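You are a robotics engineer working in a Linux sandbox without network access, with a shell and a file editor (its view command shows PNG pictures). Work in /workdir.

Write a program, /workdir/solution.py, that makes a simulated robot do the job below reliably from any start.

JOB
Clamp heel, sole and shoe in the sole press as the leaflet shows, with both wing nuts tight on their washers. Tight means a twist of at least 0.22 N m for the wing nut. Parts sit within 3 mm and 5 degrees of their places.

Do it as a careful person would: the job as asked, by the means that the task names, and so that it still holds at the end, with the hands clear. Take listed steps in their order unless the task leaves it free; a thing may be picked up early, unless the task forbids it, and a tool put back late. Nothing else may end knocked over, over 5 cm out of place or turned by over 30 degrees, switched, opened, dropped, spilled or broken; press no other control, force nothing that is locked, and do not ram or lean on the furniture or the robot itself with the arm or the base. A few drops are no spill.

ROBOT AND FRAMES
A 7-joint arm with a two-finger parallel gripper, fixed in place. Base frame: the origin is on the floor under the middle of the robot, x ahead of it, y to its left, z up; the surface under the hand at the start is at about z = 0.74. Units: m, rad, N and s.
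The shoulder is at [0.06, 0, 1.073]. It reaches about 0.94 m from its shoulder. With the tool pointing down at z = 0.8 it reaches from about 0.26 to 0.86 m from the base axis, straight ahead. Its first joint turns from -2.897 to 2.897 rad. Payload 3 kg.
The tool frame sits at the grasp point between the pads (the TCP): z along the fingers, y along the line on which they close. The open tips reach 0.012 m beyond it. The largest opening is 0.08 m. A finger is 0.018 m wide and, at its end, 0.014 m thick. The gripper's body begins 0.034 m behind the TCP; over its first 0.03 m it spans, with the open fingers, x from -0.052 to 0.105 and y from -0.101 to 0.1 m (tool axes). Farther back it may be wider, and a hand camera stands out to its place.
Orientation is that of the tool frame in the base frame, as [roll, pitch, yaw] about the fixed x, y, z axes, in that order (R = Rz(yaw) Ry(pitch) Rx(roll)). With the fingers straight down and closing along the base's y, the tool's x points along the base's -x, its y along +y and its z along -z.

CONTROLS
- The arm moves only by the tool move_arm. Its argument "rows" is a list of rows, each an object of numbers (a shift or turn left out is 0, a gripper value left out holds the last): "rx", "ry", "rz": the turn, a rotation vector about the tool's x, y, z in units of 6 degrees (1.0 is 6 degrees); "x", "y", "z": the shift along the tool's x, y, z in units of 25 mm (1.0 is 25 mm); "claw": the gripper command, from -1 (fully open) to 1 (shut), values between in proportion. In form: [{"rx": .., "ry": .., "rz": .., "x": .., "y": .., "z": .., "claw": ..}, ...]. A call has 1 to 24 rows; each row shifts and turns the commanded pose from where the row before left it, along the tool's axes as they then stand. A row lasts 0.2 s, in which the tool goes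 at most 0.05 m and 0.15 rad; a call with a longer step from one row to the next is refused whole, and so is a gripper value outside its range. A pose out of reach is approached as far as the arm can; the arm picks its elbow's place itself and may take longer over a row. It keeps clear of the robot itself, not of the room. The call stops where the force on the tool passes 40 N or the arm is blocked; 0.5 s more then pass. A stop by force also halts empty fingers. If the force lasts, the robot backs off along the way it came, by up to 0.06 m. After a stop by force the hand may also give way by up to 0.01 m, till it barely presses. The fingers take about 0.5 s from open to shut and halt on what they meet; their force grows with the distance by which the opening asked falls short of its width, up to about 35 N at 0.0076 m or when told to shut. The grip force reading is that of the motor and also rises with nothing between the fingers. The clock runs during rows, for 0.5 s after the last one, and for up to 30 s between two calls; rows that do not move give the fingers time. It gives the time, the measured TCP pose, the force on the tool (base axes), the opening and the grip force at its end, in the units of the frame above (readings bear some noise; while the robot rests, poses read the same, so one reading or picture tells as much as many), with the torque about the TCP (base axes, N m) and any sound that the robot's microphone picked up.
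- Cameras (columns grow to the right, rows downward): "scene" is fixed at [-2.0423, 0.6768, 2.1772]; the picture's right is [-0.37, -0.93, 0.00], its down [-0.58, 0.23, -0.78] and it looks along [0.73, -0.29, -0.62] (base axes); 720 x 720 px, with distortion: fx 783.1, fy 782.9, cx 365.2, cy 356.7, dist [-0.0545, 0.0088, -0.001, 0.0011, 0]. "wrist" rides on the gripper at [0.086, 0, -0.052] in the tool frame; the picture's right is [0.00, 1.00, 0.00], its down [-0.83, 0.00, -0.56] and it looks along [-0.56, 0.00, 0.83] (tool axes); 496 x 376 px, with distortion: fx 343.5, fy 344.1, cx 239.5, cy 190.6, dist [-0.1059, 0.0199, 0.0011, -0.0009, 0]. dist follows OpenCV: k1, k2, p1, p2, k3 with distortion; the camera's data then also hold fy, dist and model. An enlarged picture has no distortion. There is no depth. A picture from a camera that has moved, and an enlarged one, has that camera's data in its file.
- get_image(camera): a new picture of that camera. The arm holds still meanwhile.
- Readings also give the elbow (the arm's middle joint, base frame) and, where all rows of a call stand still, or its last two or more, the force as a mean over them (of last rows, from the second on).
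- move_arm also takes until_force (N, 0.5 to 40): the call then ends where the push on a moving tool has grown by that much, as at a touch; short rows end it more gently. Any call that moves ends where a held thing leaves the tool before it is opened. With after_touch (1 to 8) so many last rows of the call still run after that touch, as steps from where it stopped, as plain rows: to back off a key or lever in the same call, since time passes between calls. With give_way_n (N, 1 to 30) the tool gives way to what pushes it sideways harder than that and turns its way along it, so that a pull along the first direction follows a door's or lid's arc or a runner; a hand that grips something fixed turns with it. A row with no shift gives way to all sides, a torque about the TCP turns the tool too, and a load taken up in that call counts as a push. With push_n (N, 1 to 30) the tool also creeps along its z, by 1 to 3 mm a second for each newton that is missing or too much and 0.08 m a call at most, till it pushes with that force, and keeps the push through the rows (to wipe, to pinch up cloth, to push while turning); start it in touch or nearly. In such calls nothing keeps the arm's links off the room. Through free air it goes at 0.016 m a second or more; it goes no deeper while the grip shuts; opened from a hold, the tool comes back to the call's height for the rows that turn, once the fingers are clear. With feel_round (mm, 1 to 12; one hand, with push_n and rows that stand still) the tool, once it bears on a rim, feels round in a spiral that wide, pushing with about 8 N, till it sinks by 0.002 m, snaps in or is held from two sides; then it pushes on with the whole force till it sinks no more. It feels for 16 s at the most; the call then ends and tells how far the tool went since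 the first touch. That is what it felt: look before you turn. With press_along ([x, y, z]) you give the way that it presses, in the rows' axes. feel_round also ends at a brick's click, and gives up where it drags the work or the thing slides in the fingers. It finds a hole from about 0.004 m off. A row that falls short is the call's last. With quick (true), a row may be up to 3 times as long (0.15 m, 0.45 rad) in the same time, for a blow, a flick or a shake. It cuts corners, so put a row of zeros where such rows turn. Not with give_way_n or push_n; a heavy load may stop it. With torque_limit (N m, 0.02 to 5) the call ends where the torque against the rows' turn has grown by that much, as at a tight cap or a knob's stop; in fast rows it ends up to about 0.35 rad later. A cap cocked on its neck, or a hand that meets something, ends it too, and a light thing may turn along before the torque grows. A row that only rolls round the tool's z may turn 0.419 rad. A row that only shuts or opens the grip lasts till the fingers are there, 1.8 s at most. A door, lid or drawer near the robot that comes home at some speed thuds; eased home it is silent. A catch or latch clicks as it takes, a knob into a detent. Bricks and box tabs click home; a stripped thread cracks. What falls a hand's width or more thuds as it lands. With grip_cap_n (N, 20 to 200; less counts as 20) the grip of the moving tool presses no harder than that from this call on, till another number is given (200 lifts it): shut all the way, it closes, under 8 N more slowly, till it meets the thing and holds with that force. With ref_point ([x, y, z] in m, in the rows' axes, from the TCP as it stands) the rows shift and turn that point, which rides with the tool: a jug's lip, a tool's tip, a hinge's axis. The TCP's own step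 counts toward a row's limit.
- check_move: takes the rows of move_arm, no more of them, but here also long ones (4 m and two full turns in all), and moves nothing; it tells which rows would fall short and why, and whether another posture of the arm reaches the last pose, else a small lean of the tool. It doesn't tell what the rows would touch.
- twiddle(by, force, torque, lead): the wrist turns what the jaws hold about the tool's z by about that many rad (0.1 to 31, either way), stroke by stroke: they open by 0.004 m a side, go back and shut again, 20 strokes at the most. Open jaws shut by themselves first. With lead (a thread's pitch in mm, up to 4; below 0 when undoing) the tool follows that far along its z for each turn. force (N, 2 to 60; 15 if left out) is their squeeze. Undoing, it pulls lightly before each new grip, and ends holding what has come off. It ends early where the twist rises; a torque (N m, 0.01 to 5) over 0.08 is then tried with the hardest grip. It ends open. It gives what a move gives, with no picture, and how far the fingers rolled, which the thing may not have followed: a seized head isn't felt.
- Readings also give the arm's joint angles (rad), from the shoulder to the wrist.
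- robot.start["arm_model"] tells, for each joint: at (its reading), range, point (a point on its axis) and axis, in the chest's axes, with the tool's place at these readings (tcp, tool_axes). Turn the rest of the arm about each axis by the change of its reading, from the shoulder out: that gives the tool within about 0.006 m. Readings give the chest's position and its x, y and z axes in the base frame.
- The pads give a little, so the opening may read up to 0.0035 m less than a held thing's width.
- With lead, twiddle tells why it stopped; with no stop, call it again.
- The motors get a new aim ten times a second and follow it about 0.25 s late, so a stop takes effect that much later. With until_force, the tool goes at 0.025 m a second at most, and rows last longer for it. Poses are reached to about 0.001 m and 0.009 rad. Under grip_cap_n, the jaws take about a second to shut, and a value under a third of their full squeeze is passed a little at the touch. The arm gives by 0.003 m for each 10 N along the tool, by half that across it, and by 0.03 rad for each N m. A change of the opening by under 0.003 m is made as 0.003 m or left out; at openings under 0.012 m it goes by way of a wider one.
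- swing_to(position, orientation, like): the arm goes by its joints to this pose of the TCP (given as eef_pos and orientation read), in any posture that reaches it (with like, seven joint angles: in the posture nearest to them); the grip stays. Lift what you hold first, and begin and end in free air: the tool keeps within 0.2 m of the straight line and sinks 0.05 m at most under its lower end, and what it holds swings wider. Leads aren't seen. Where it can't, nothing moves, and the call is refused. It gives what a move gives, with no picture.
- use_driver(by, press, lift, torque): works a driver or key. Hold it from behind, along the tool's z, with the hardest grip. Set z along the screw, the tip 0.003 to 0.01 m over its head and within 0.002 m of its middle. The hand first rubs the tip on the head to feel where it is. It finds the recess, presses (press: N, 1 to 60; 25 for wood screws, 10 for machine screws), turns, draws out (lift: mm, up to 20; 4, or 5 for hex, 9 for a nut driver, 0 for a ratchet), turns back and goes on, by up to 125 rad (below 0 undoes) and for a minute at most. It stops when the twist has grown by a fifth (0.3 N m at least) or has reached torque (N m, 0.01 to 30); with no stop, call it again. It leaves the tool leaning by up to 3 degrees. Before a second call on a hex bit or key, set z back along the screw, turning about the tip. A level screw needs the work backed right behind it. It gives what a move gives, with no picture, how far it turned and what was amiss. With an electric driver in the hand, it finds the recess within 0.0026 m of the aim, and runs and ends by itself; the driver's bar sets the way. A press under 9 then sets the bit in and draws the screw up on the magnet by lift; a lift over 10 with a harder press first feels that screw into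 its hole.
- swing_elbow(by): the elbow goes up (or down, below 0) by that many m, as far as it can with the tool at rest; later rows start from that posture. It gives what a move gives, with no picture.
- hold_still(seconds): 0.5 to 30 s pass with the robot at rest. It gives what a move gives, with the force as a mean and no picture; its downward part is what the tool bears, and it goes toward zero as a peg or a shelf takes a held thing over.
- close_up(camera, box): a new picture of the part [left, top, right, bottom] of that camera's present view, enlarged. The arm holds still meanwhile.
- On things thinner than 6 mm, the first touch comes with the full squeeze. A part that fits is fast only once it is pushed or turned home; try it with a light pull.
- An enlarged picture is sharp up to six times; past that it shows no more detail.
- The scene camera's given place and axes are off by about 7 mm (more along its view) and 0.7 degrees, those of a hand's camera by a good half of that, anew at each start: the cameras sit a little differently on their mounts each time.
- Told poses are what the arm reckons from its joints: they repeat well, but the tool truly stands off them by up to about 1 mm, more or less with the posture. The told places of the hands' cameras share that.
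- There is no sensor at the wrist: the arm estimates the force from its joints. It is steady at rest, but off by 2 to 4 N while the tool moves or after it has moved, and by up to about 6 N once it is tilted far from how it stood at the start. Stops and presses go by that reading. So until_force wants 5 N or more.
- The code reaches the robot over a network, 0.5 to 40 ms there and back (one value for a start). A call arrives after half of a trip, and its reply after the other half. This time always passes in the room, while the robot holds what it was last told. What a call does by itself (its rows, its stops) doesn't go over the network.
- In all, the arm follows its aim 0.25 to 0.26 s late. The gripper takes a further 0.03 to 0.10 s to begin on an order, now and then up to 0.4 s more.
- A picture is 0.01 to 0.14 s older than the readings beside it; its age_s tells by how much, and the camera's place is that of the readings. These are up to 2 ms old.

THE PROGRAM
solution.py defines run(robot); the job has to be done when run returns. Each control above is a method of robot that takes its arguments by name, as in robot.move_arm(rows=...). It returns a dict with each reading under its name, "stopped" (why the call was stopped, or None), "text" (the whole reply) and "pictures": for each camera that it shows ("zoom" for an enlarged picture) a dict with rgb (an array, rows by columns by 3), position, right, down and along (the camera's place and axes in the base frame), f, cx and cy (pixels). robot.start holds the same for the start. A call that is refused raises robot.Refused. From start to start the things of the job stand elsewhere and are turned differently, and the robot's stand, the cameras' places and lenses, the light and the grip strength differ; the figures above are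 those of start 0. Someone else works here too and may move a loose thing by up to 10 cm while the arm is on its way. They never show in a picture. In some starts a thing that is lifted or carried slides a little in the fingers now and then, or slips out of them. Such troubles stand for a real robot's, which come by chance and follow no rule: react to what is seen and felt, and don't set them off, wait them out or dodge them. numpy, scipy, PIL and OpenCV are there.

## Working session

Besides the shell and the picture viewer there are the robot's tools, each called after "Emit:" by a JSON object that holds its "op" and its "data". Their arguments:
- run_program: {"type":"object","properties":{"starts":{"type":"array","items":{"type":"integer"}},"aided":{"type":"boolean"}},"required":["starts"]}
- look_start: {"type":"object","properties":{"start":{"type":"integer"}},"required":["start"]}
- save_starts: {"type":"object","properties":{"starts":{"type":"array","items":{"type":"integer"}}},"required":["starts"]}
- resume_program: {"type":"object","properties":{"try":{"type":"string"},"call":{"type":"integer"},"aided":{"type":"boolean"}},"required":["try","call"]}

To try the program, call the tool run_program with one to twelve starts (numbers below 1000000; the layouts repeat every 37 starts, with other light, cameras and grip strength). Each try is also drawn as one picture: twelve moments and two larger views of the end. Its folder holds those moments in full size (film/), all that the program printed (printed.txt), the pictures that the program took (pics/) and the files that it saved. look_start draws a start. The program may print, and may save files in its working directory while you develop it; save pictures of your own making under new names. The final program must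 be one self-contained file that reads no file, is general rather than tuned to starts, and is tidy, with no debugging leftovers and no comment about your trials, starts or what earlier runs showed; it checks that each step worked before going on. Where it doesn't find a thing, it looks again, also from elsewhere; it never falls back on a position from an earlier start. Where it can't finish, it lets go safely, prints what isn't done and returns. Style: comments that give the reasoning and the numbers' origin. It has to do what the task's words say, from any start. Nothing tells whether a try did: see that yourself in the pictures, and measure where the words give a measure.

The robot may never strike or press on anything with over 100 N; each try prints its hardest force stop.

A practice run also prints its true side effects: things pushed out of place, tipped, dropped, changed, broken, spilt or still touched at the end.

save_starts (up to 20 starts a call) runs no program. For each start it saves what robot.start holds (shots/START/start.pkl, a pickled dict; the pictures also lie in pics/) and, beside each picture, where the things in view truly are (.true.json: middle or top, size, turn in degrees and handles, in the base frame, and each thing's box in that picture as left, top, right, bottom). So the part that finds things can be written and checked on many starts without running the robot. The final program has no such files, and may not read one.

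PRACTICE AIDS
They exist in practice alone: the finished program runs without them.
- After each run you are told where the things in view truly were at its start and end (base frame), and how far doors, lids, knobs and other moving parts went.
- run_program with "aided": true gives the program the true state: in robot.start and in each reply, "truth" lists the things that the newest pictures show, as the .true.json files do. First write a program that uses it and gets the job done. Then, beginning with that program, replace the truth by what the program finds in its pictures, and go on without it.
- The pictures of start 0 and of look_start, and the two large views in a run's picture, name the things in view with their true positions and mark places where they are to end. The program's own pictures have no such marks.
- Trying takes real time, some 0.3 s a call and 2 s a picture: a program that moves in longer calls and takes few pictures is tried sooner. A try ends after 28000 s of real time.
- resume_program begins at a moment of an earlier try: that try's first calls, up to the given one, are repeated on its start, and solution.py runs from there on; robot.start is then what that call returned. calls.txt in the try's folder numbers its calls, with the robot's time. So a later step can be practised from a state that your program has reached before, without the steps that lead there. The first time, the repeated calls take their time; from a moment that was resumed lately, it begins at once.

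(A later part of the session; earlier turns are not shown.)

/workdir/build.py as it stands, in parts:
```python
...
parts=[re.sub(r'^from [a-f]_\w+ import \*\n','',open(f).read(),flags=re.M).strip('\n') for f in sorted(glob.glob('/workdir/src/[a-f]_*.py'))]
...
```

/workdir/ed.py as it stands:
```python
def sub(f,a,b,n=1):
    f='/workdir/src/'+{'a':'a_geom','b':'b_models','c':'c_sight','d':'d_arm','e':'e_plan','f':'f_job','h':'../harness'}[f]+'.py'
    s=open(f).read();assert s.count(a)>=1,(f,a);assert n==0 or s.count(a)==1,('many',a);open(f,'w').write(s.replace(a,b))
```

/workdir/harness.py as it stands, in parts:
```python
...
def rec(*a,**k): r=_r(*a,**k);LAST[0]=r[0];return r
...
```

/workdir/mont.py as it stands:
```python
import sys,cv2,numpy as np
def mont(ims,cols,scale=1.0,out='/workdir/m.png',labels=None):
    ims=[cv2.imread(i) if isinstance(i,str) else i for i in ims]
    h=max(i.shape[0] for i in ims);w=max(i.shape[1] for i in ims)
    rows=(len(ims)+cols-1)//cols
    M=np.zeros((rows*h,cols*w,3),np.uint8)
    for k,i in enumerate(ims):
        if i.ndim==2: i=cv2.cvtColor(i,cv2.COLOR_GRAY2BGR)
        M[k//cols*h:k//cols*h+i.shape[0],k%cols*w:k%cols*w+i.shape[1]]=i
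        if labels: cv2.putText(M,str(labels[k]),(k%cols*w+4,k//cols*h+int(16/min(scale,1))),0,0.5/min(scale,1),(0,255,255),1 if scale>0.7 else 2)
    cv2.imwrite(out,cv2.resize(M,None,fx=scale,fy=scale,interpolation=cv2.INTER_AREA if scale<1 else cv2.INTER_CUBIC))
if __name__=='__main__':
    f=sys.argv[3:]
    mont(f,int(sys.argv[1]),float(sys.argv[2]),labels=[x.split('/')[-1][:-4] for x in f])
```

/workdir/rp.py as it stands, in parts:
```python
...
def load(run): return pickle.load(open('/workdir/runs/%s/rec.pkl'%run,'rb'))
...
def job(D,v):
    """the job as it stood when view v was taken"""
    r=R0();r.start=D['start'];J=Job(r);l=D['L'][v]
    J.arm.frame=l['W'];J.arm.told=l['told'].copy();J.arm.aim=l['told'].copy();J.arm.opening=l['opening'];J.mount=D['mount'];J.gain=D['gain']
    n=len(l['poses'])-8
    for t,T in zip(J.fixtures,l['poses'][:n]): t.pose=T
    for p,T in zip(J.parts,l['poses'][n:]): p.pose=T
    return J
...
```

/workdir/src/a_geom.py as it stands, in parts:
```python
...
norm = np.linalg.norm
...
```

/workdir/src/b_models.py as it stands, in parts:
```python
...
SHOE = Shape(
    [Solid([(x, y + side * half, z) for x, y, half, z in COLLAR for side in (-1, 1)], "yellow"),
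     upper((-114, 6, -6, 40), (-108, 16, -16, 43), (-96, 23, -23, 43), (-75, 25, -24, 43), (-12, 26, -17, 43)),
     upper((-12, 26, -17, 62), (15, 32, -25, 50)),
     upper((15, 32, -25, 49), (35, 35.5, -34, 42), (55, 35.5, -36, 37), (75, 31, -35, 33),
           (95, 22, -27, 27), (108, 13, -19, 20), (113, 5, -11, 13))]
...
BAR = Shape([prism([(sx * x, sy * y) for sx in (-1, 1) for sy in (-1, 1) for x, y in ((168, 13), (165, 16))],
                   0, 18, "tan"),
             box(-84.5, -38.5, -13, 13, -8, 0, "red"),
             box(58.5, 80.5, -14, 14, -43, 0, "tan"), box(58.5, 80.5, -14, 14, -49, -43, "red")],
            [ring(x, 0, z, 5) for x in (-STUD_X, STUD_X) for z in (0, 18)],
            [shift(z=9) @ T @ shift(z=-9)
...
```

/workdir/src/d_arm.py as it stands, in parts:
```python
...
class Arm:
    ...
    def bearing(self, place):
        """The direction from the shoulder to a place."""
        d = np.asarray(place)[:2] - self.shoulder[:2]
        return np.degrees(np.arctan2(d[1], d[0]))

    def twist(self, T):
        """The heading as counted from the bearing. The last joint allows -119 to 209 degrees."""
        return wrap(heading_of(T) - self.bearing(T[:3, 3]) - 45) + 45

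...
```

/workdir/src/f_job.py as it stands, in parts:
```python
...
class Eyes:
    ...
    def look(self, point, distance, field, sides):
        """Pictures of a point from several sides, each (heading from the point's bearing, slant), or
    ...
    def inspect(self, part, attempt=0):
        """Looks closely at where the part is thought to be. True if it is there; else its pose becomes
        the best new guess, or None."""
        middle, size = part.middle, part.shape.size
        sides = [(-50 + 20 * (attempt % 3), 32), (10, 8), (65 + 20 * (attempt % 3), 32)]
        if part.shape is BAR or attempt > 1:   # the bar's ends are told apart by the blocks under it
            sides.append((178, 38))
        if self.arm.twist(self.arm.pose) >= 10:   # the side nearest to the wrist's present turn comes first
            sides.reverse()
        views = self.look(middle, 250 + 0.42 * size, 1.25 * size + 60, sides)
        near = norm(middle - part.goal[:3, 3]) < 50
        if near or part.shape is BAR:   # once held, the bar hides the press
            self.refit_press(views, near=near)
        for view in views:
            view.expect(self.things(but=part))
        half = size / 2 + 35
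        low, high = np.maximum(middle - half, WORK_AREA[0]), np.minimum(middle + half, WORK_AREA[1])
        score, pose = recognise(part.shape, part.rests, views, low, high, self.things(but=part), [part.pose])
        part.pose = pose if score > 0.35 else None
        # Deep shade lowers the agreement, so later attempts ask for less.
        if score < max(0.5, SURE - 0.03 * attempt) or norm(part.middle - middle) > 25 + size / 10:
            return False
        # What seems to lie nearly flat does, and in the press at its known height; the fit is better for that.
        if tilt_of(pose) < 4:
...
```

Emit:
{"op": "run_program", "data": {"starts": [111,112,113,114,115,116,117,118,119,120,121,122]}}

```text
start 111: the program ran to its end; ended at 1543 s after 687 calls; force stops 0; side effects: none; picture: runs/037_start111/film.png
truly, at the start (base frame, m): heel block middle [0.61, 0.243, 0.761], turned -138.0 degrees; leather sole middle [0.089, 0.592, 0.76], turned 45.0 degrees; small patent shoe middle [0.171, 0.511, 0.784], turned 45.0 degrees; press bar middle [0.286, 0.253, 0.765], turned -45.0 degrees; press washer middle [0.641, 0.139, 0.758], turned -45.0 degrees; press washer middle [0.599, 0.097, 0.758], turned -45.0 degrees; wing nut middle [0.499, 0.146, 0.76], turned -51.0 degrees; wing nut middle [0.664, 0.1, 0.76], turned 73.0 degrees; sole press middle [0.39, 0.376, 0.821], turned -45.0 degrees; sole press leaflet middle [0.526, 0.593, 0.873], turned -53.0 degrees; press board middle [0.348, 0.334, 0.772], turned -45.0 degrees
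truly, at the end (base frame, m): heel block middle [0.329, 0.439, 0.771], turned -46.0 degrees; leather sole middle [0.39, 0.377, 0.782], turned -45.0 degrees; small patent shoe middle [0.39, 0.377, 0.82], turned -45.0 degrees; press bar middle [0.27, 0.255, 0.789], turned -44.0 degrees; press washer middle [0.641, 0.139, 0.758], turned -45.0 degrees; press washer middle [0.599, 0.097, 0.758], turned -45.0 degrees; wing nut middle [0.499, 0.146, 0.76], turned -51.0 degrees; wing nut middle [0.664, 0.1, 0.76], turned 73.0 degrees; press board middle [0.348, 0.334, 0.772], turned -45.0 degrees; sole press middle [0.39, 0.376, 0.821], turned -45.0 degrees
Giving up: the bar could not be fitted.
Not done: fitting the shoe, fitting the bar, fitting the washer at the heel, fitting the washer at the toe, fitting the wing nut at the heel, fitting the wing nut at the toe, tightening the wing nuts.

start 112: the program ran to its end; ended at 1495 s after 762 calls; force stops 0; side effects: none; picture: runs/037_start112/film.png
truly, at the start (base frame, m): heel block middle [0.552, -0.269, 0.765], turned 0.0 degrees; leather sole middle [0.482, 0.355, 0.76], turned 0.0 degrees; small patent shoe middle [0.482, 0.24, 0.784], turned 0.0 degrees; press bar middle [0.342, 0.014, 0.785], turned 100.0 degrees; press washer middle [0.552, -0.355, 0.758], turned -90.0 degrees; press washer middle [0.492, -0.355, 0.758], turned -90.0 degrees; wing nut middle [0.311, -0.195, 0.755], turned 4.0 degrees; wing nut middle [0.434, -0.343, 0.76], turned -105.0 degrees; sole press middle [0.542, -0.01, 0.821], turned -90.0 degrees; press board middle [0.482, -0.01, 0.772], turned -90.0 degrees
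truly, at the end (base frame, m): heel block middle [0.543, 0.077, 0.771], turned -90.0 degrees; leather sole middle [0.542, -0.01, 0.782], turned -90.0 degrees; small patent shoe middle [0.541, -0.009, 0.82], turned -90.0 degrees; press bar middle [0.541, -0.011, 0.848], turned -90.0 degrees; press washer middle [0.541, 0.14, 0.882], turned -155.0 degrees; wing nut middle [0.541, -0.16, 0.896], turned -180.0 degrees; wing nut middle [0.542, 0.14, 0.895], turned 34.0 degrees; sole press middle [0.542, -0.01, 0.821], turned -90.0 degrees; press board middle [0.482, -0.01, 0.772], turned -90.0 degrees; sole press leaflet middle [0.821, -0.017, 0.873], turned -101.0 degrees
Trying again: the heel did not come up.
Trying again: the heel is no longer where it was.
Trying again: a move was stopped in row 10: the held thing left the tool.
Trying again: a move was stopped in row 7: the held thing left the tool.

start 113: the program ran to its end; ended at 1722 s after 874 calls; force stops 0; side effects: none; picture: runs/037_start113/film.png
truly, at the start (base frame, m): heel block middle [0.651, 0.2, 0.765], turned 45.0 degrees; leather sole middle [0.16, 0.592, 0.76], turned 45.0 degrees; small patent shoe middle [0.242, 0.511, 0.784], turned 45.0 degrees; press bar middle [0.341, 0.256, 0.789], turned -45.0 degrees; press washer middle [0.712, 0.139, 0.758], turned -45.0 degrees; press washer middle [0.67, 0.097, 0.758], turned -45.0 degrees; wing nut middle [0.573, 0.132, 0.76], turned 138.0 degrees; wing nut middle [0.721, 0.233, 0.76], turned 1.0 degrees; press board middle [0.419, 0.334, 0.772], turned -45.0 degrees; sole press middle [0.461, 0.376, 0.821], turned -45.0 degrees
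truly, at the end (base frame, m): heel block middle [0.399, 0.438, 0.771], turned -45.0 degrees; leather sole middle [0.461, 0.377, 0.782], turned -45.0 degrees; small patent shoe middle [0.461, 0.376, 0.82], turned -45.0 degrees; press bar middle [0.462, 0.375, 0.848], turned -45.0 degrees; press washer middle [0.355, 0.482, 0.882], turned -52.0 degrees; wing nut middle [0.567, 0.27, 0.896], turned -174.0 degrees; wing nut middle [0.355, 0.482, 0.895], turned 126.0 degrees; sole press middle [0.461, 0.376, 0.821], turned -45.0 degrees; press board middle [0.419, 0.334, 0.772], turned -45.0 degrees; sole press leaflet middle [0.66, 0.549, 0.873], turned -55.0 degrees
Trying again: the heel did not go down.
Trying again: a move was stopped in row 15: the held thing left the tool.
Trying again: the wing nut at the heel did not go down.
Trying again: the wing nut at the heel did not go down.
Trying again: the wing nut at the heel did not go down.

start 114: the program ran to its end; ended at 1511 s after 802 calls; force stops 1, the hardest at 40 N; side effects: none; picture: runs/037_start114/film.png
truly, at the start (base frame, m): heel block middle [0.616, 0.448, 0.765], turned 45.0 degrees; leather sole middle [0.124, 0.84, 0.76], turned 45.0 degrees; small patent shoe middle [0.206, 0.758, 0.784], turned 45.0 degrees; press bar middle [0.305, 0.504, 0.789], turned -45.0 degrees; press washer middle [0.677, 0.387, 0.758], turned -45.0 degrees; press washer middle [0.634, 0.345, 0.758], turned -45.0 degrees; wing nut middle [0.444, 0.274, 0.751], turned -39.0 degrees; wing nut middle [0.724, 0.305, 0.748], turned 58.0 degrees; press board middle [0.383, 0.581, 0.772], turned -45.0 degrees; sole press middle [0.425, 0.624, 0.821], turned -45.0 degrees
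truly, at the end (base frame, m): heel block middle [0.365, 0.689, 0.771], turned -46.0 degrees; leather sole middle [0.428, 0.627, 0.782], turned -45.0 degrees; small patent shoe middle [0.428, 0.626, 0.82], turned -44.0 degrees; press bar middle [0.428, 0.626, 0.848], turned -44.0 degrees; press washer middle [0.534, 0.521, 0.883], turned -63.0 degrees; press washer middle [0.321, 0.731, 0.883], turned -42.0 degrees; wing nut middle [0.534, 0.521, 0.895], turned 135.0 degrees; wing nut middle [0.32, 0.732, 0.895], turned 92.0 degrees; sole press middle [0.427, 0.626, 0.821], turned -44.0 degrees; press board middle [0.386, 0.584, 0.772], turned -45.0 degrees; sole press leaflet middle [0.636, 0.775, 0.873], turned -40.0 degrees
Trying again: a move was stopped in row 11: the held thing left the tool.
Trying again: a move was stopped in row 6: the held thing left the tool.
Trying again: a move was stopped in row 14: the held thing left the tool.

start 115: the program ran to its end; ended at 1497 s after 789 calls; force stops 0; side effects: none; picture: runs/037_start115/film.png
truly, at the start (base frame, m): heel block middle [0.722, 0.206, 0.761], turned -58.0 degrees; leather sole middle [0.195, 0.557, 0.76], turned 45.0 degrees; small patent shoe middle [0.277, 0.476, 0.784], turned 45.0 degrees; press bar middle [0.376, 0.19, 0.765], turned 10.0 degrees; press washer middle [0.747, 0.104, 0.758], turned -45.0 degrees; press washer middle [0.705, 0.062, 0.758], turned -45.0 degrees; wing nut middle [0.802, 0.036, 0.753], turned 84.0 degrees; wing nut middle [0.586, -0.043, 0.76], turned 59.0 degrees; sole press middle [0.496, 0.341, 0.821], turned -45.0 degrees; press board middle [0.454, 0.299, 0.772], turned -45.0 degrees; sole press leaflet middle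 [0.666, 0.511, 0.873], turned -45.0 degrees
truly, at the end (base frame, m): heel block middle [0.434, 0.403, 0.771], turned -45.0 degrees; leather sole middle [0.496, 0.341, 0.782], turned -45.0 degrees; small patent shoe middle [0.497, 0.34, 0.82], turned -46.0 degrees; press bar middle [0.497, 0.34, 0.848], turned -45.0 degrees; press washer middle [0.39, 0.446, 0.883], turned -66.0 degrees; wing nut middle [0.602, 0.234, 0.895], turned 111.0 degrees; wing nut middle [0.39, 0.447, 0.895], turned -155.0 degrees; sole press middle [0.496, 0.34, 0.821], turned -45.0 degrees; press board middle [0.454, 0.299, 0.772], turned -45.0 degrees; sole press leaflet middle [0.666, 0.511, 0.873], turned -45.0 degrees

start 116: the program ran to its end; ended at 1167 s after 614 calls; force stops 0; side effects: none; picture: runs/037_start116/film.png
truly, at the start (base frame, m): heel block middle [0.732, 0.363, 0.757], turned -7.0 degrees; leather sole middle [0.195, 0.698, 0.76], turned 45.0 degrees; small patent shoe middle [0.277, 0.617, 0.784], turned 45.0 degrees; press bar middle [0.348, 0.361, 0.765], turned -50.0 degrees; press washer middle [0.747, 0.246, 0.758], turned -45.0 degrees; press washer middle [0.705, 0.203, 0.758], turned -45.0 degrees; wing nut middle [0.625, 0.243, 0.76], turned 134.0 degrees; wing nut middle [0.578, 0.099, 0.76], turned 155.0 degrees
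truly, at the end (base frame, m): heel block middle [0.434, 0.544, 0.771], turned -45.0 degrees; leather sole middle [0.495, 0.482, 0.782], turned -45.0 degrees; small patent shoe middle [0.495, 0.483, 0.82], turned -45.0 degrees; press bar middle [0.496, 0.482, 0.848], turned -44.0 degrees; press washer middle [0.388, 0.588, 0.882], turned -65.0 degrees; wing nut middle [0.602, 0.376, 0.895], turned -171.0 degrees; wing nut middle [0.389, 0.587, 0.895], turned -41.0 degrees; sole press middle [0.496, 0.482, 0.821], turned -45.0 degrees; press board middle [0.454, 0.44, 0.772], turned -45.0 degrees; sole press leaflet middle [0.659, 0.699, 0.873], turned -49.0 degrees

start 117: the program ran to its end; ended at 1313 s after 665 calls; force stops 0; side effects: none; picture: runs/037_start117/film.png
truly, at the start (base frame, m): heel block middle [0.666, 0.336, 0.761], turned -154.0 degrees; leather sole middle [0.16, 0.663, 0.76], turned 45.0 degrees; small patent shoe middle [0.241, 0.582, 0.784], turned 45.0 degrees; press bar middle [0.341, 0.327, 0.789], turned -45.0 degrees; press washer middle [0.712, 0.21, 0.758], turned -45.0 degrees; press washer middle [0.67, 0.168, 0.758], turned -45.0 degrees; wing nut middle [0.386, 0.212, 0.76], turned -15.0 degrees; wing nut middle [0.769, 0.246, 0.76], turned 45.0 degrees; press board middle [0.418, 0.405, 0.772], turned -45.0 degrees; sole press middle [0.461, 0.447, 0.821], turned -45.0 degrees
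truly, at the end (base frame, m): heel block middle [0.399, 0.509, 0.771], turned -45.0 degrees; leather sole middle [0.461, 0.447, 0.782], turned -45.0 degrees; small patent shoe middle [0.46, 0.447, 0.82], turned -44.0 degrees; press bar middle [0.459, 0.447, 0.848], turned -45.0 degrees; press washer middle [0.353, 0.552, 0.882], turned -34.0 degrees; wing nut middle [0.567, 0.341, 0.895], turned 8.0 degrees; wing nut middle [0.354, 0.552, 0.895], turned 138.0 degrees; sole press middle [0.46, 0.447, 0.821], turned -45.0 degrees; press board middle [0.419, 0.405, 0.772], turned -45.0 degrees; sole press leaflet middle [0.666, 0.647, 0.873], turned -26.0 degrees
Trying again: the wing nut at the toe can't be taken as it lies.

start 118: the program ran to its end; ended at 1185 s after 631 calls; force stops 0; side effects: none; picture: runs/037_start118/film.png
truly, at the start (base frame, m): heel block middle [0.715, 0.352, 0.765], turned 112.0 degrees; leather sole middle [0.231, 0.734, 0.76], turned 45.0 degrees; small patent shoe middle [0.312, 0.652, 0.784], turned 45.0 degrees; press bar middle [0.53, 0.305, 0.788], turned -43.0 degrees; press washer middle [0.783, 0.281, 0.758], turned -45.0 degrees; press washer middle [0.74, 0.238, 0.758], turned -45.0 degrees; wing nut middle [0.353, 0.356, 0.748], turned -35.0 degrees; wing nut middle [0.841, 0.34, 0.76], turned 126.0 degrees; press board middle [0.489, 0.475, 0.772], turned -45.0 degrees; sole press middle [0.532, 0.518, 0.821], turned -45.0 degrees
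truly, at the end (base frame, m): heel block middle [0.47, 0.579, 0.771], turned -45.0 degrees; leather sole middle [0.532, 0.516, 0.782], turned -45.0 degrees; small patent shoe middle [0.531, 0.516, 0.82], turned -45.0 degrees; press bar middle [0.531, 0.516, 0.848], turned -45.0 degrees; press washer middle [0.424, 0.622, 0.882], turned -58.0 degrees; wing nut middle [0.425, 0.623, 0.895], turned 93.0 degrees; wing nut middle [0.637, 0.411, 0.896], turned 44.0 degrees; sole press middle [0.531, 0.517, 0.821], turned -45.0 degrees; press board middle [0.49, 0.475, 0.772], turned -45.0 degrees; sole press leaflet middle [0.753, 0.61, 0.873], turned -46.0 degrees

start 119: the program ran to its end; ended at 1405 s after 700 calls; force stops 0; side effects: none; picture: runs/037_start119/film.png
truly, at the start (base frame, m): heel block middle [0.698, 0.313, 0.757], turned 80.0 degrees; leather sole middle [0.16, 0.663, 0.76], turned 45.0 degrees; small patent shoe middle [0.242, 0.581, 0.784], turned 45.0 degrees; press bar middle [0.372, 0.319, 0.769], turned 156.0 degrees; press washer middle [0.712, 0.21, 0.758], turned -45.0 degrees; press washer middle [0.67, 0.168, 0.758], turned -45.0 degrees; wing nut middle [0.486, 0.117, 0.76], turned -171.0 degrees; wing nut middle [0.642, 0.038, 0.76], turned 119.0 degrees; press board middle [0.419, 0.404, 0.772], turned -45.0 degrees; sole press middle [0.461, 0.447, 0.821], turned -45.0 degrees
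truly, at the end (base frame, m): heel block middle [0.399, 0.509, 0.771], turned -45.0 degrees; leather sole middle [0.462, 0.447, 0.782], turned -45.0 degrees; small patent shoe middle [0.461, 0.447, 0.82], turned -45.0 degrees; press bar middle [0.461, 0.448, 0.848], turned -45.0 degrees; press washer middle [0.567, 0.342, 0.883], turned -82.0 degrees; wing nut middle [0.355, 0.553, 0.895], turned -60.0 degrees; wing nut middle [0.567, 0.341, 0.896], turned 24.0 degrees; sole press middle [0.461, 0.447, 0.821], turned -45.0 degrees; press board middle [0.419, 0.405, 0.772], turned -45.0 degrees; sole press leaflet middle [0.567, 0.683, 0.873], turned -38.0 degrees
Trying again: a move was stopped in row 17: the held thing left the tool.
Trying again: a move was stopped in row 9: the held thing left the tool.

start 120: the program ran to its end; ended at 1264 s after 671 calls; force stops 0; side effects: none; picture: runs/037_start120/film.png
truly, at the start (base frame, m): heel block middle [0.73, 0.23, 0.757], turned 173.0 degrees; leather sole middle [0.195, 0.557, 0.76], turned 45.0 degrees; small patent shoe middle [0.277, 0.476, 0.784], turned 45.0 degrees; press bar middle [0.376, 0.221, 0.789], turned -45.0 degrees; press washer middle [0.747, 0.104, 0.758], turned -45.0 degrees; press washer middle [0.705, 0.062, 0.758], turned -45.0 degrees; wing nut middle [0.538, -0.03, 0.754], turned 35.0 degrees; wing nut middle [0.611, -0.035, 0.76], turned 153.0 degrees; press board middle [0.454, 0.299, 0.772], turned -45.0 degrees; sole press middle [0.496, 0.341, 0.821], turned -45.0 degrees
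truly, at the end (base frame, m): heel block middle [0.434, 0.403, 0.771], turned -45.0 degrees; leather sole middle [0.497, 0.341, 0.782], turned -45.0 degrees; small patent shoe middle [0.497, 0.341, 0.82], turned -45.0 degrees; press bar middle [0.497, 0.341, 0.848], turned -45.0 degrees; press washer middle [0.389, 0.446, 0.882], turned -64.0 degrees; wing nut middle [0.603, 0.235, 0.895], turned -20.0 degrees; wing nut middle [0.39, 0.446, 0.895], turned -26.0 degrees; sole press middle [0.496, 0.341, 0.821], turned -45.0 degrees; press board middle [0.454, 0.299, 0.772], turned -45.0 degrees; sole press leaflet middle [0.634, 0.589, 0.873], turned -58.0 degrees

start 121: the program ran to its end; ended at 1215 s after 634 calls; force stops 0; side effects: none; picture: runs/037_start121/film.png
truly, at the start (base frame, m): heel block middle [0.673, -0.236, 0.763], turned -94.0 degrees; leather sole middle [0.582, 0.355, 0.76], turned 0.0 degrees; small patent shoe middle [0.582, 0.24, 0.784], turned 0.0 degrees; press bar middle [0.463, 0.016, 0.765], turned 62.0 degrees; wing nut middle [0.409, -0.237, 0.753], turned -37.0 degrees; press board middle [0.582, -0.01, 0.772], turned -90.0 degrees; sole press middle [0.642, -0.01, 0.821], turned -90.0 degrees
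truly, at the end (base frame, m): heel block middle [0.643, 0.076, 0.771], turned -90.0 degrees; leather sole middle [0.642, -0.009, 0.782], turned -90.0 degrees; small patent shoe middle [0.643, -0.01, 0.82], turned -90.0 degrees; press bar middle [0.642, -0.01, 0.848], turned -90.0 degrees; press washer middle [0.641, 0.139, 0.882], turned -102.0 degrees; wing nut middle [0.642, 0.14, 0.895], turned -97.0 degrees; sole press middle [0.642, -0.01, 0.821], turned -90.0 degrees; press board middle [0.582, -0.01, 0.772], turned -90.0 degrees; sole press leaflet middle [0.898, -0.004, 0.873], turned -102.0 degrees

start 122: the program ran to its end; ended at 1352 s after 664 calls; force stops 0; side effects: none; picture: runs/037_start122/film.png
truly, at the start (base frame, m): heel block middle [0.571, 0.26, 0.763], turned -108.0 degrees; leather sole middle [0.054, 0.628, 0.76], turned 45.0 degrees; small patent shoe middle [0.135, 0.546, 0.784], turned 45.0 degrees; press bar middle [0.261, 0.297, 0.765], turned 140.0 degrees; press washer middle [0.606, 0.175, 0.758], turned -45.0 degrees; press washer middle [0.564, 0.132, 0.758], turned -45.0 degrees; wing nut middle [0.571, 0.011, 0.753], turned -59.0 degrees; wing nut middle [0.539, 0.178, 0.76], turned -55.0 degrees; sole press middle [0.355, 0.412, 0.821], turned -45.0 degrees; press board middle [0.312, 0.369, 0.772], turned -45.0 degrees
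truly, at the end (base frame, m): heel block middle [0.294, 0.474, 0.771], turned -45.0 degrees; leather sole middle [0.355, 0.412, 0.782], turned -45.0 degrees; small patent shoe middle [0.355, 0.412, 0.82], turned -45.0 degrees; press bar middle [0.354, 0.411, 0.848], turned -45.0 degrees; press washer middle [0.461, 0.306, 0.883], turned -87.0 degrees; press washer middle [0.248, 0.517, 0.882], turned -60.0 degrees; wing nut middle [0.461, 0.305, 0.896], turned 39.0 degrees; wing nut middle [0.249, 0.517, 0.895], turned -82.0 degrees; sole press middle [0.355, 0.411, 0.821], turned -45.0 degrees; press board middle [0.312, 0.369, 0.772], turned -45.0 degrees; sole press leaflet middle [0.529, 0.628, 0.873], turned -45.0 degrees
Trying again: a move was stopped in row 4: the held thing left the tool.
Trying again: a move was stopped in row 24: the held thing left the tool.
```

```bash
cd /workdir && cmp solution.py old/solution_v6.py; ls runs/037_start111; ls runs/037_start111/pics | wc -l; ls runs/037_start111/pics | sed -n '1,8p;100,104p'; cat runs/037_start111/pics/$(ls runs/037_start111/pics | grep json | sed -n 20p); head -5 runs/037_start111/calls.txt
```

```text
calls.txt
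film
film.png
pics
printed.txt
solution.py
400
000_scene.json
000_scene.png
000_wrist.json
000_wrist.png
004_zoom.json
004_zoom.png
007_zoom.json
007_zoom.png
209_zoom.png
211_zoom.json
211_zoom.png
215_zoom.json
215_zoom.png
{"position": [0.4308, 0.4372, 1.0969], "right": [0.7522, -0.6588, 0.0114], "down": [-0.5217, -0.5849, 0.6211], "along": [-0.4025, -0.4731, -0.7837], "f": 378.2, "cx": 248.0, "cy": 189.2, "age_s": 0.041}1 0.8 s move_arm
2 1.5 s move_arm
3 4.6 s move_arm
4 4.7 s close_up
5 9.6 s move_arm
```

View /workdir/runs/037_start111/film.png

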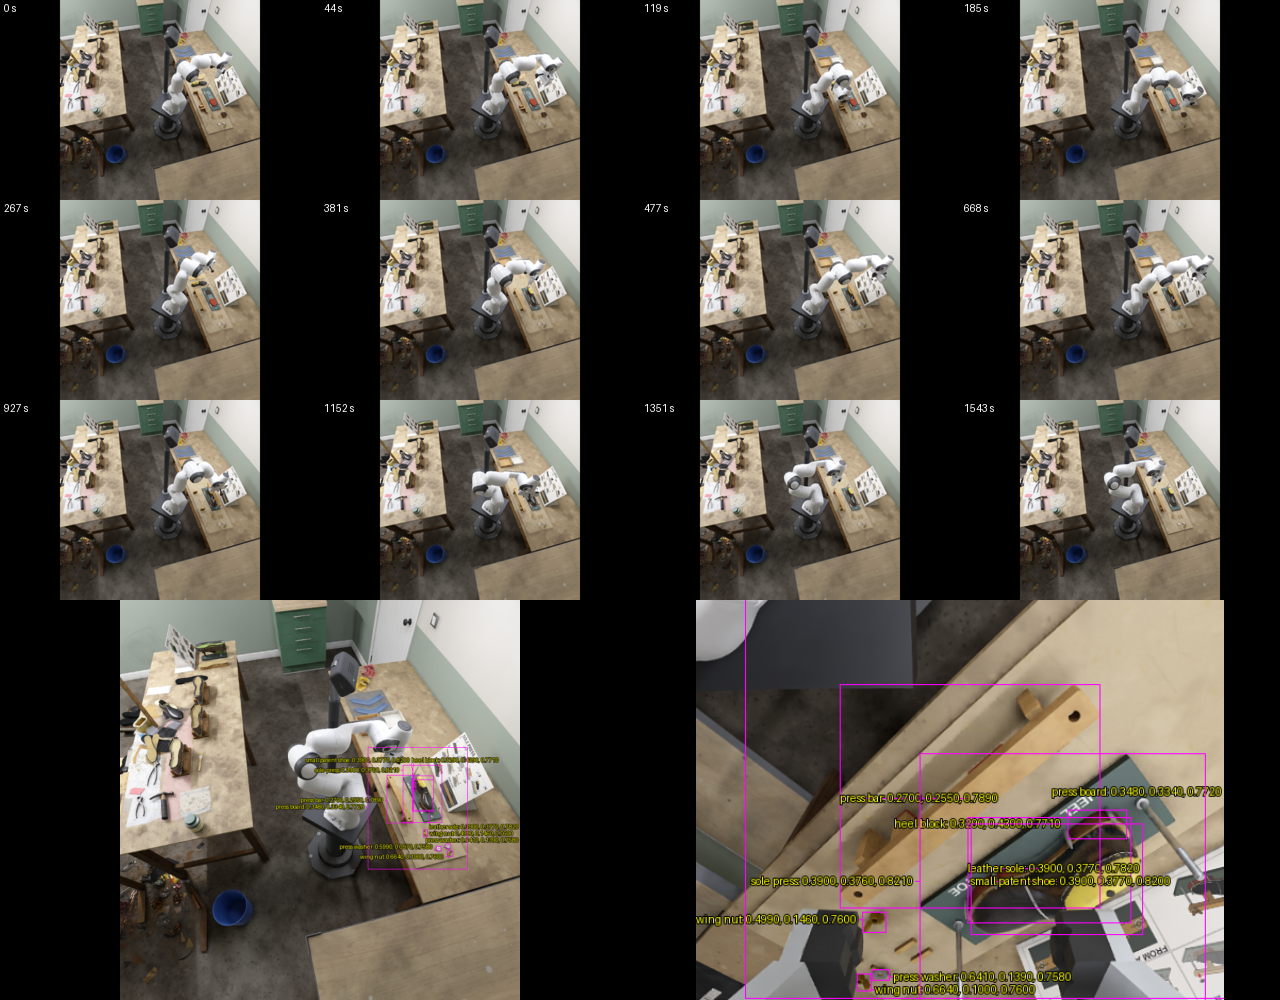

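```bash
cd /workdir && export OMP_NUM_THREADS=1 OPENBLAS_NUM_THREADS=1 && python mont.py 5 0.45 $(ls runs/037_start111/pics/*zoom.png | awk -F/ '{n=substr($4,1,3)+0; if(n>=172 && n<=250) print}')
```

```text
(no output)
```

View /workdir/m.png

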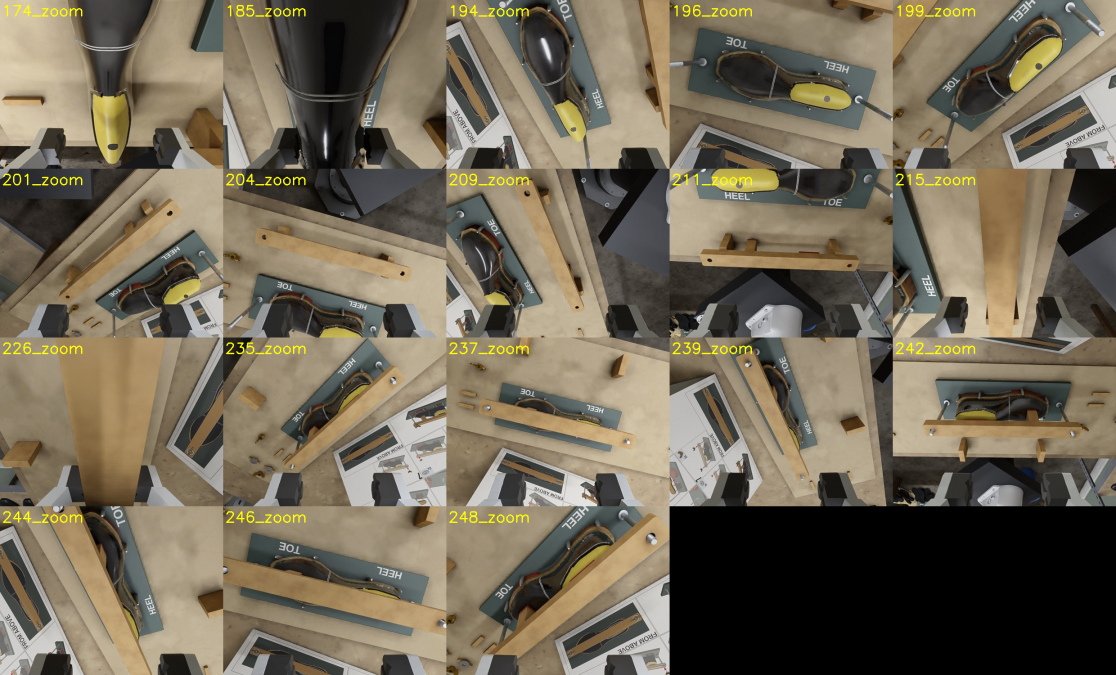

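```bash
cd /workdir && python - <<'E'
from ed import sub
sub('f','''        sides = [(-50 + 20 * (attempt % 3), 32), (10, 8), (65 + 20 * (attempt % 3), 32)]
        if part.shape is BAR or attempt > 1:   # the bar's ends are told apart by the blocks under it
''','''        near = norm(middle - part.goal[:3, 3]) < 50
        sides = [(-50 + 20 * (attempt % 3), 32), (10, 8), (65 + 20 * (attempt % 3), 32)]
        if part.shape is SHOE and near:   # only from across the press does the last show under the bar
            sides = [(heading - self.arm.bearing(middle), slant) for heading, slant in ((55, 45), (125, 45), (265, 38))]
        elif part.shape is BAR or attempt > 1:   # the bar's ends are told apart by the blocks under it
''')
sub('f','''1.25 * size + 60, sides)
        near = norm(middle - part.goal[:3, 3]) < 50
''','''1.25 * size + 60, sides)
''')
E
cat > q1.py <<'E'
from rp import *
import glob
seen=set()
for f in sorted(glob.glob('runs/0[23]*/rec.pkl'))[::-1]:
    run=f.split('/')[1];n=int(run.split('start')[1])%37
    if n in seen: continue
    try:
        D=load(run);I=[i for i,l in enumerate(D['L']) if l['tag']=='survey'][:4];J=job(D,I[-1]+1)
    except Exception: continue
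    if J.leaflet.pose is None: continue
    seen.add(n)
    for p in J.parts[:6]: p.pose=p.goal
    out=[];J.travel=lambda T:out.append(T);J.snap=lambda *a:0;J.arm.raise_elbow=lambda:0
    m=J.parts[2].middle;J.look(m,350,360,[(h-J.arm.bearing(m),s) for h,s in ((55,45),(125,45),(265,38))])
    print(n,round(J.arm.bearing(m)),[(int(np.degrees(np.arctan2(*((T@J.mount)[:3,3]-m)[1:]))),int(J.arm.twist(T))) for T in out],end=' | ')
E
OMP_NUM_THREADS=1 python q1.py; cat wrap.py
```

```text
11 99 [(-39, -58), (-39, 35), (37, 168)] | 16 93 [(-39, -48), (-39, 40), (37, 173)] | 14 80 [(-39, -31), (-39, 56), (27, 184)] | 13 97 [(-39, -52), (-39, 35), (27, 169)] | 12 93 [(-39, -50), (-39, 43), (37, 174)] | 10 89 [(-39, -44), (-39, 47), (37, 176)] | 7 93 [(-39, -46), (-39, 40), (27, 172)] | 5 93 [(-39, -47), (-39, 41), (27, 172)] | 4 83 [(-39, -37), (-39, 55), (37, 181)] | 0 94 [(-39, -53), (-39, 42), (37, 173)] | 21 83 [(-39, -37), (-39, 55), (37, 181)] | 18 79 [(-39, -31), (-39, 58), (37, 185)] | 17 88 [(-39, -43), (-39, 47), (37, 177)] | 15 93 [(-39, -49), (-39, 41), (37, 173)] | 9 83 [(-39, -36), (-39, 55), (37, 181)] | 8 93 [(-39, -48), (-39, 42), (37, 174)] | 6 93 [(-39, -49), (-39, 41), (37, 173)] | 3 105 [(-39, -59), (-39, 25), (27, 162)] | 2 88 [(-39, -44), (-39, 49), (37, 177)] | 1 89 [(-39, -46), (-39, 49), (37, 176)] | 32 89 [(-39, -41), (-39, 45), (27, 177)] | 36 93 [(-39, -50), (-39, 42), (37, 172)] | 35 88 [(-39, -42), (-39, 45), (27, 176)] | 34 88 [(-39, -42), (-39, 45), (27, 176)] | 33 88 [(-39, -44), (-39, 48), (37, 176)] | 31 98 [(-39, -54), (-39, 35), (37, 169)] | 29 88 [(-39, -43), (-39, 46), (27, 177)] | 25 98 [(-39, -54), (-39, 36), (37, 170)] | 22 88 [(-39, -43), (-39, 47), (37, 177)] | 20 79 [(-39, -31), (-39, 58), (37, 185)] | 19 78 [(-39, -31), (-39, 61),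 (37, 185)] | import sys; sys.path.insert(0,"/workdir")
from harness import *
def run(robot): quiet(robot)
```

```bash
cd /workdir && cp wrap.py solution.py && export OMP_NUM_THREADS=1 && awk '{print $1,$2,$4}' runs/037_start113/calls.txt | awk '$3=="close_up"{if($1-p>18) print p, $1; p=$1}'
```

```text
282 303
575 597
629 666
692 717
727 758
796 826
```

Emit:
{"op": "run_program", "data": {"starts": [111,113,117,114], "aided": true}}

```text
start 111: the program ran to its end; ended at 1195 s after 620 calls; force stops 0; side effects: none; picture: runs/038_start111/film.png
truly, at the start (base frame, m): heel block middle [0.61, 0.243, 0.761], turned -138.0 degrees; leather sole middle [0.089, 0.592, 0.76], turned 45.0 degrees; small patent shoe middle [0.171, 0.511, 0.784], turned 45.0 degrees; press bar middle [0.286, 0.253, 0.765], turned -45.0 degrees; press washer middle [0.641, 0.139, 0.758], turned -45.0 degrees; press washer middle [0.599, 0.097, 0.758], turned -45.0 degrees; wing nut middle [0.499, 0.146, 0.76], turned -51.0 degrees; wing nut middle [0.664, 0.1, 0.76], turned 73.0 degrees; sole press middle [0.39, 0.376, 0.821], turned -45.0 degrees; sole press leaflet middle [0.526, 0.593, 0.873], turned -53.0 degrees; press board middle [0.348, 0.334, 0.772], turned -45.0 degrees
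truly, at the end (base frame, m): heel block middle [0.328, 0.439, 0.771], turned -45.0 degrees; leather sole middle [0.389, 0.377, 0.782], turned -45.0 degrees; small patent shoe middle [0.39, 0.377, 0.82], turned -45.0 degrees; press bar middle [0.389, 0.377, 0.848], turned -45.0 degrees; press washer middle [0.495, 0.27, 0.883], turned -65.0 degrees; wing nut middle [0.496, 0.27, 0.896], turned -114.0 degrees; sole press middle [0.39, 0.376, 0.821], turned -45.0 degrees; press board middle [0.348, 0.334, 0.772], turned -45.0 degrees; sole press leaflet middle [0.526, 0.593, 0.873], turned -53.0 degrees
#618 1194s v116 DONE

start 113: the program ran to its end; ended at 1700 s after 894 calls; force stops 0; side effects: none; picture: runs/038_start113/film.png
truly, at the start (base frame, m): heel block middle [0.651, 0.2, 0.765], turned 45.0 degrees; leather sole middle [0.16, 0.592, 0.76], turned 45.0 degrees; small patent shoe middle [0.242, 0.511, 0.784], turned 45.0 degrees; press bar middle [0.341, 0.256, 0.789], turned -45.0 degrees; press washer middle [0.712, 0.139, 0.758], turned -45.0 degrees; press washer middle [0.67, 0.097, 0.758], turned -45.0 degrees; wing nut middle [0.573, 0.132, 0.76], turned 138.0 degrees; wing nut middle [0.721, 0.233, 0.76], turned 1.0 degrees; press board middle [0.419, 0.334, 0.772], turned -45.0 degrees; sole press middle [0.461, 0.376, 0.821], turned -45.0 degrees
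truly, at the end (base frame, m): heel block middle [0.4, 0.439, 0.771], turned -46.0 degrees; leather sole middle [0.461, 0.377, 0.782], turned -45.0 degrees; small patent shoe middle [0.461, 0.377, 0.82], turned -45.0 degrees; press bar middle [0.46, 0.377, 0.848], turned -45.0 degrees; press washer middle [0.355, 0.482, 0.882], turned -74.0 degrees; wing nut middle [0.567, 0.27, 0.896], turned -151.0 degrees; wing nut middle [0.355, 0.482, 0.895], turned -77.0 degrees; sole press middle [0.461, 0.376, 0.821], turned -45.0 degrees; press board middle [0.419, 0.334, 0.772], turned -45.0 degrees; sole press leaflet middle [0.66, 0.549, 0.873], turned -55.0 degrees
Trying again: the heel did not go down.
Trying again: the heel is no longer where it was.
Trying again: a move was stopped in row 24: the held thing left the tool.
#892 1698s v174 DONE

start 117: the program ran to its end; ended at 1177 s after 611 calls; force stops 0; side effects: none; picture: runs/038_start117/film.png
truly, at the start (base frame, m): heel block middle [0.666, 0.336, 0.761], turned -154.0 degrees; leather sole middle [0.16, 0.663, 0.76], turned 45.0 degrees; small patent shoe middle [0.241, 0.582, 0.784], turned 45.0 degrees; press bar middle [0.341, 0.327, 0.789], turned -45.0 degrees; press washer middle [0.712, 0.21, 0.758], turned -45.0 degrees; press washer middle [0.67, 0.168, 0.758], turned -45.0 degrees; wing nut middle [0.386, 0.212, 0.76], turned -15.0 degrees; wing nut middle [0.769, 0.246, 0.76], turned 45.0 degrees; press board middle [0.418, 0.405, 0.772], turned -45.0 degrees; sole press middle [0.461, 0.447, 0.821], turned -45.0 degrees
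truly, at the end (base frame, m): heel block middle [0.4, 0.508, 0.771], turned -45.0 degrees; leather sole middle [0.461, 0.448, 0.782], turned -45.0 degrees; small patent shoe middle [0.46, 0.447, 0.82], turned -46.0 degrees; press bar middle [0.46, 0.448, 0.848], turned -45.0 degrees; press washer middle [0.354, 0.553, 0.882], turned -58.0 degrees; wing nut middle [0.567, 0.341, 0.895], turned -14.0 degrees; wing nut middle [0.354, 0.553, 0.895], turned 163.0 degrees; sole press middle [0.461, 0.447, 0.821], turned -45.0 degrees; press board middle [0.419, 0.405, 0.772], turned -45.0 degrees; sole press leaflet middle [0.666, 0.647, 0.873], turned -26.0 degrees
#609 1175s v115 DONE

start 114: the program ran to its end; ended at 1151 s after 610 calls; force stops 0; side effects: none; picture: runs/038_start114/film.png
truly, at the start (base frame, m): heel block middle [0.616, 0.448, 0.765], turned 45.0 degrees; leather sole middle [0.124, 0.84, 0.76], turned 45.0 degrees; small patent shoe middle [0.206, 0.758, 0.784], turned 45.0 degrees; press bar middle [0.305, 0.504, 0.789], turned -45.0 degrees; press washer middle [0.677, 0.387, 0.758], turned -45.0 degrees; press washer middle [0.634, 0.345, 0.758], turned -45.0 degrees; wing nut middle [0.444, 0.274, 0.751], turned -39.0 degrees; wing nut middle [0.724, 0.305, 0.748], turned 58.0 degrees; press board middle [0.383, 0.581, 0.772], turned -45.0 degrees; sole press middle [0.425, 0.624, 0.821], turned -45.0 degrees
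truly, at the end (base frame, m): heel block middle [0.364, 0.686, 0.771], turned -45.0 degrees; leather sole middle [0.425, 0.624, 0.782], turned -46.0 degrees; small patent shoe middle [0.425, 0.623, 0.82], turned -46.0 degrees; press bar middle [0.426, 0.624, 0.848], turned -45.0 degrees; press washer middle [0.319, 0.729, 0.882], turned -42.0 degrees; wing nut middle [0.531, 0.518, 0.896], turned 28.0 degrees; wing nut middle [0.319, 0.73, 0.895], turned -41.0 degrees; sole press middle [0.425, 0.624, 0.821], turned -45.0 degrees; press board middle [0.383, 0.582, 0.772], turned -45.0 degrees; sole press leaflet middle [0.636, 0.775, 0.873], turned -40.0 degrees
#608 1149s v112 DONE
```

```bash
cd /workdir; grep -h "inspect shoe" runs/038*/log.txt | cut -c1-110 | grep -v "(-2[0-9][0-9]"; grep -v "fixtures\|LOCATE\|fitted" runs/038_start113/log.txt | cut -c1-135 | sed -n '4,42p'; grep -n "Trying" runs/038_start113/log.txt
```

```text
#169 366s v45 inspect shoe True 0.82 (-0.5 -0.1 36.9 y-0.8 t0.0) truth-[ 0.3  1.  -0.2] y-0 t0
#213 464s v58 inspect shoe True 0.75 (-1.0 0.0 36.3 y-0.8 t0.0) truth-[0.4 1.1 0.3] y-0 t0
#289 618s v79 inspect shoe True 0.76 (-1.1 -0.1 36.3 y-0.6 t0.0) truth-[0.6 1.  0.4] y-0 t0
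#256 543s v62 inspect shoe True 0.85 (0.1 -0.2 36.7 y-0.3 t0.0) truth-[-1.1  0.9  0.1] y-0 t0
#300 641s v75 inspect shoe True 0.82 (-0.1 0.2 36.3 y-0.0 t0.0) truth-[-1.   0.5  0.5] y-0 t0
#379 808s v96 inspect shoe True 0.79 (-0.8 0.2 36.3 y0.1 t0.0) truth-[-0.4  0.4  0.6] y-0 t0
#123 262s v35 inspect shoe True 0.81 (0.6 -1.2 36.3 y-1.2 t0.0) truth-[0.4 0.8 0.3] y-1 t0
#164 356s v48 inspect shoe True 0.80 (0.3 4.0 36.4 y-0.8 t4.7) truth-[ 0.4 -1.5  0.4] y-1 t0
#237 506s v69 inspect shoe True 0.82 (0.0 -0.8 36.3 y-1.0 t0.0) truth-[ 0.2 -0.2  0.5] y-1 t0
#125 269s v35 inspect shoe True 0.85 (-0.6 -1.2 37.0 y-1.0 t0.0) truth-[-0.2  0.  -0.4] y-1 t0
#169 369s v48 inspect shoe True 0.82 (-1.0 -1.2 36.3 y-1.2 t0.0) truth-[0.4 0.2 0.2] y-1 t0
#247 530s v69 inspect shoe True 0.80 (-1.0 -1.2 36.3 y-1.1 t0.0) truth-[ 0.5 -0.1  0.3] y-1 t0
#31 79s v14 inspect heel True 0.87 (259.9 9.4 8.5 y89.8 t0.0) truth-[-0.2  0.3 -0.4] y90 t0
#31 79s v14 pick heel w64 c8 tw116 ln0 
#42 100s v15   picked [ 0.7 -0.1 -0. ] [260.1   8.8  35.3] h-179.7 F[ 0.2  0.  -0.4] M0.04 o64.0 q3 -0.0
#42 100s v15 put (290.0 -170.0 0.0 y0.0 t0.0) ln0
#44 105s v16   load [0.8 0.3 0. ] [-0. -0.  0.] truth-[ 0.8  1.1 -2.8] y-0 t0
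#49 111s v16   short 7.2 [ 290.1 -169.7   18.2] h90.1 F[0.6 0.4 0.6] M-0.02 o63.7 q3 -0.3
#50 112s v16   down (289.9 -170.4 3.2 y0.1 t0.1) [ 290.2 -169.6   18.2] h90.1 F[0.7 0.4 0.2] M-0.03 o63.7 q3 -0.3
#58 124s v19 inspect heel True 0.85 (289.4 -169.8 0.3 y0.1 t0.0) truth-[ 0.6  0.7 -0.3] y-0 t0
#58 124s v19 pick heel w58 c4 tw129 ln0 
#69 146s v20   picked [ 1.  -0.1 -0. ] [ 295.7 -169.4   26.7] h-179.9 F[ 0.3  0.7 -0.1] M-0.06 o56.7 q3 -0.2
#69 146s v20 put (-87.0 0.0 14.6 y0.0 t0.0) ln0
#72 155s v21   load [-0.2  0.1  0. ] [-0.   0.   0.1] truth-[  2.3   0.  -14.7] y-1 t13
#72 155s v21   refit (-0.1 -0.2 -0.1 y-0.0 t0.0)
#77 163s v21   short 13.5 [-81.5   0.7  40.3] h-179.9 F[0.4 0.3 0.4] M0.19 o56.7 q3 -0.1
#79 165s v21   short 13.3 [-81.2   0.9  40.1] h-179.9 F[0.2 0.4 0. ] M0.24 o56.7 q3 -0.1
#81 168s v21   short 13.2 [-81.6   1.8  40. ] h-179.9 F[-1.3  0.8  0.9] M0.17 o56.7 q3 -0.1
#83 170s v21   short 13.5 [-82.5   0.6  40.3] h-179.9 F[ 0.8 -1.7  0. ] M0.19 o56.7 q3 -0.1
#85 172s v21   short 13.5 [-82.8   0.6  40.3] h-179.9 F[ 0.6 -1.4  0.4] M0.18 o56.7 q3 -0.1
#87 174s v21   short 13.3 [-82.3  -0.2  40.1] h179.9 F[ 1.2 -1.1  1.4] M0.16 o56.7 q3 -0.1
#89 177s v21   short 13.3 [-81.    0.1  40.1] h179.9 F[-0.4 -0.1  1.8] M0.21 o56.7 q3 -0.1
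#91 180s v21   short 13.2 [-80.7   1.9  40. ] h-179.7 F[-0.6 -1.   1. ] M0.07 o56.7 q3 -0.1
#93 182s v21   short 13.0 [-81.3   1.9  39.8] h179.9 F[-0.2 -2.4  2.1] M0.06 o56.7 q3 -0.1
#95 184s v21   short 13.2 [-82.9   0.6  40. ] h-180.0 F[ 2.2 -5.9  1.3] M0.00 o56.7 q3 -0.1
#97 187s v21   short 13.4 [-83.    0.5  40.2] h179.9 F[ 3.5 -1.8  0.4] M-0.03 o56.7 q3 -0.1
#99 190s v21   short 13.2 [-82.7   0.3  40. ] h-179.8 F[3.7 0.2 0. ] M-0.16 o56.7 q3 -0.1
#101 192s v21   short 13.1 [-80.5  -0.1  39.9] h-179.4 F[ 1.7  3.2 -0.8] M-0.07 o56.7 q3 -0.1
#101 192s v21   down (-85.8 -0.7 25.3 y0.5 t0.4) [-80.5  -0.1  39.9] h-179.4 F[ 1.7  3.2 -0.8] M-0.07 o56.7 q3 -0.1
   #103 STOP stopped in row 14: the held thing left the tool; the commanded pose is now the measured one
#103 198s v21   travel failed (-206.4 -73.0 -60.8 y-26.1 t0.4) [ 87.9 -96.6 118.1] h-153.8 F[0.1 0.7 0. ] M-0.01 o0.0 q3 -0.1 [0.675, 0
Trying again: the heel did not go down.
#113 215s v25 survey [[62, -96], [-366, -59], [-252, -59], [-1, -169], [345, -49], [345, 11], [285, 83], [241, -86]]
#119 242s v28 inspect heel True 0.82 (62.9 -95.6 6.7 y20.1 t11.5) truth-[ 0.   0.5 -0.5] y20 t12
#119 242s v28 pick heel w64 c10 tw30 ln11 
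Trying again: the heel is no longer where it was.
#132 273s v33 survey [[63, -96], [-366, -59], [-251, -59], [0, -175], [345, -50], [345, 11], [285, 82], None]
#138 314s v36 inspect heel True 0.79 (63.1 -95.5 6.4 y20.3 t11.3) truth-[-0.2  0.4 -0.3] y20 t12
#138 314s v36 pick heel w64 c19 tw30 ln11 
#149 338s v37   picked [-0.1 -0.5  0.1] [ 62.1 -98.2  34.6] h109.9 F[-0.1  0.7 -0.8] M-0.11 o63.7 q3 -0.3
#149 338s v37 put (250.0 -150.0 0.0 y-30.0 t0.0) ln20
36:Trying again: the heel did not go down.
42:Trying again: the heel is no longer where it was.
136:Trying again: a move was stopped in row 24: the held thing left the tool.
174:Trying again: a move was stopped in row 12: the held thing left the tool.
```

```bash
cd /workdir && python mont.py 4 0.55 $(ls runs/037_start113/pics/*zoom.png | awk -F/ '{n=substr($4,1,3)+0; if(n>=365 && n<=545) print n, $0}' | awk '{a[NR]=$2;n[NR]=$1} END{for(i=1;i<NR;i++) if(n[i+1]-n[i]>6) print a[i]}')
```

```text
(no output)
```

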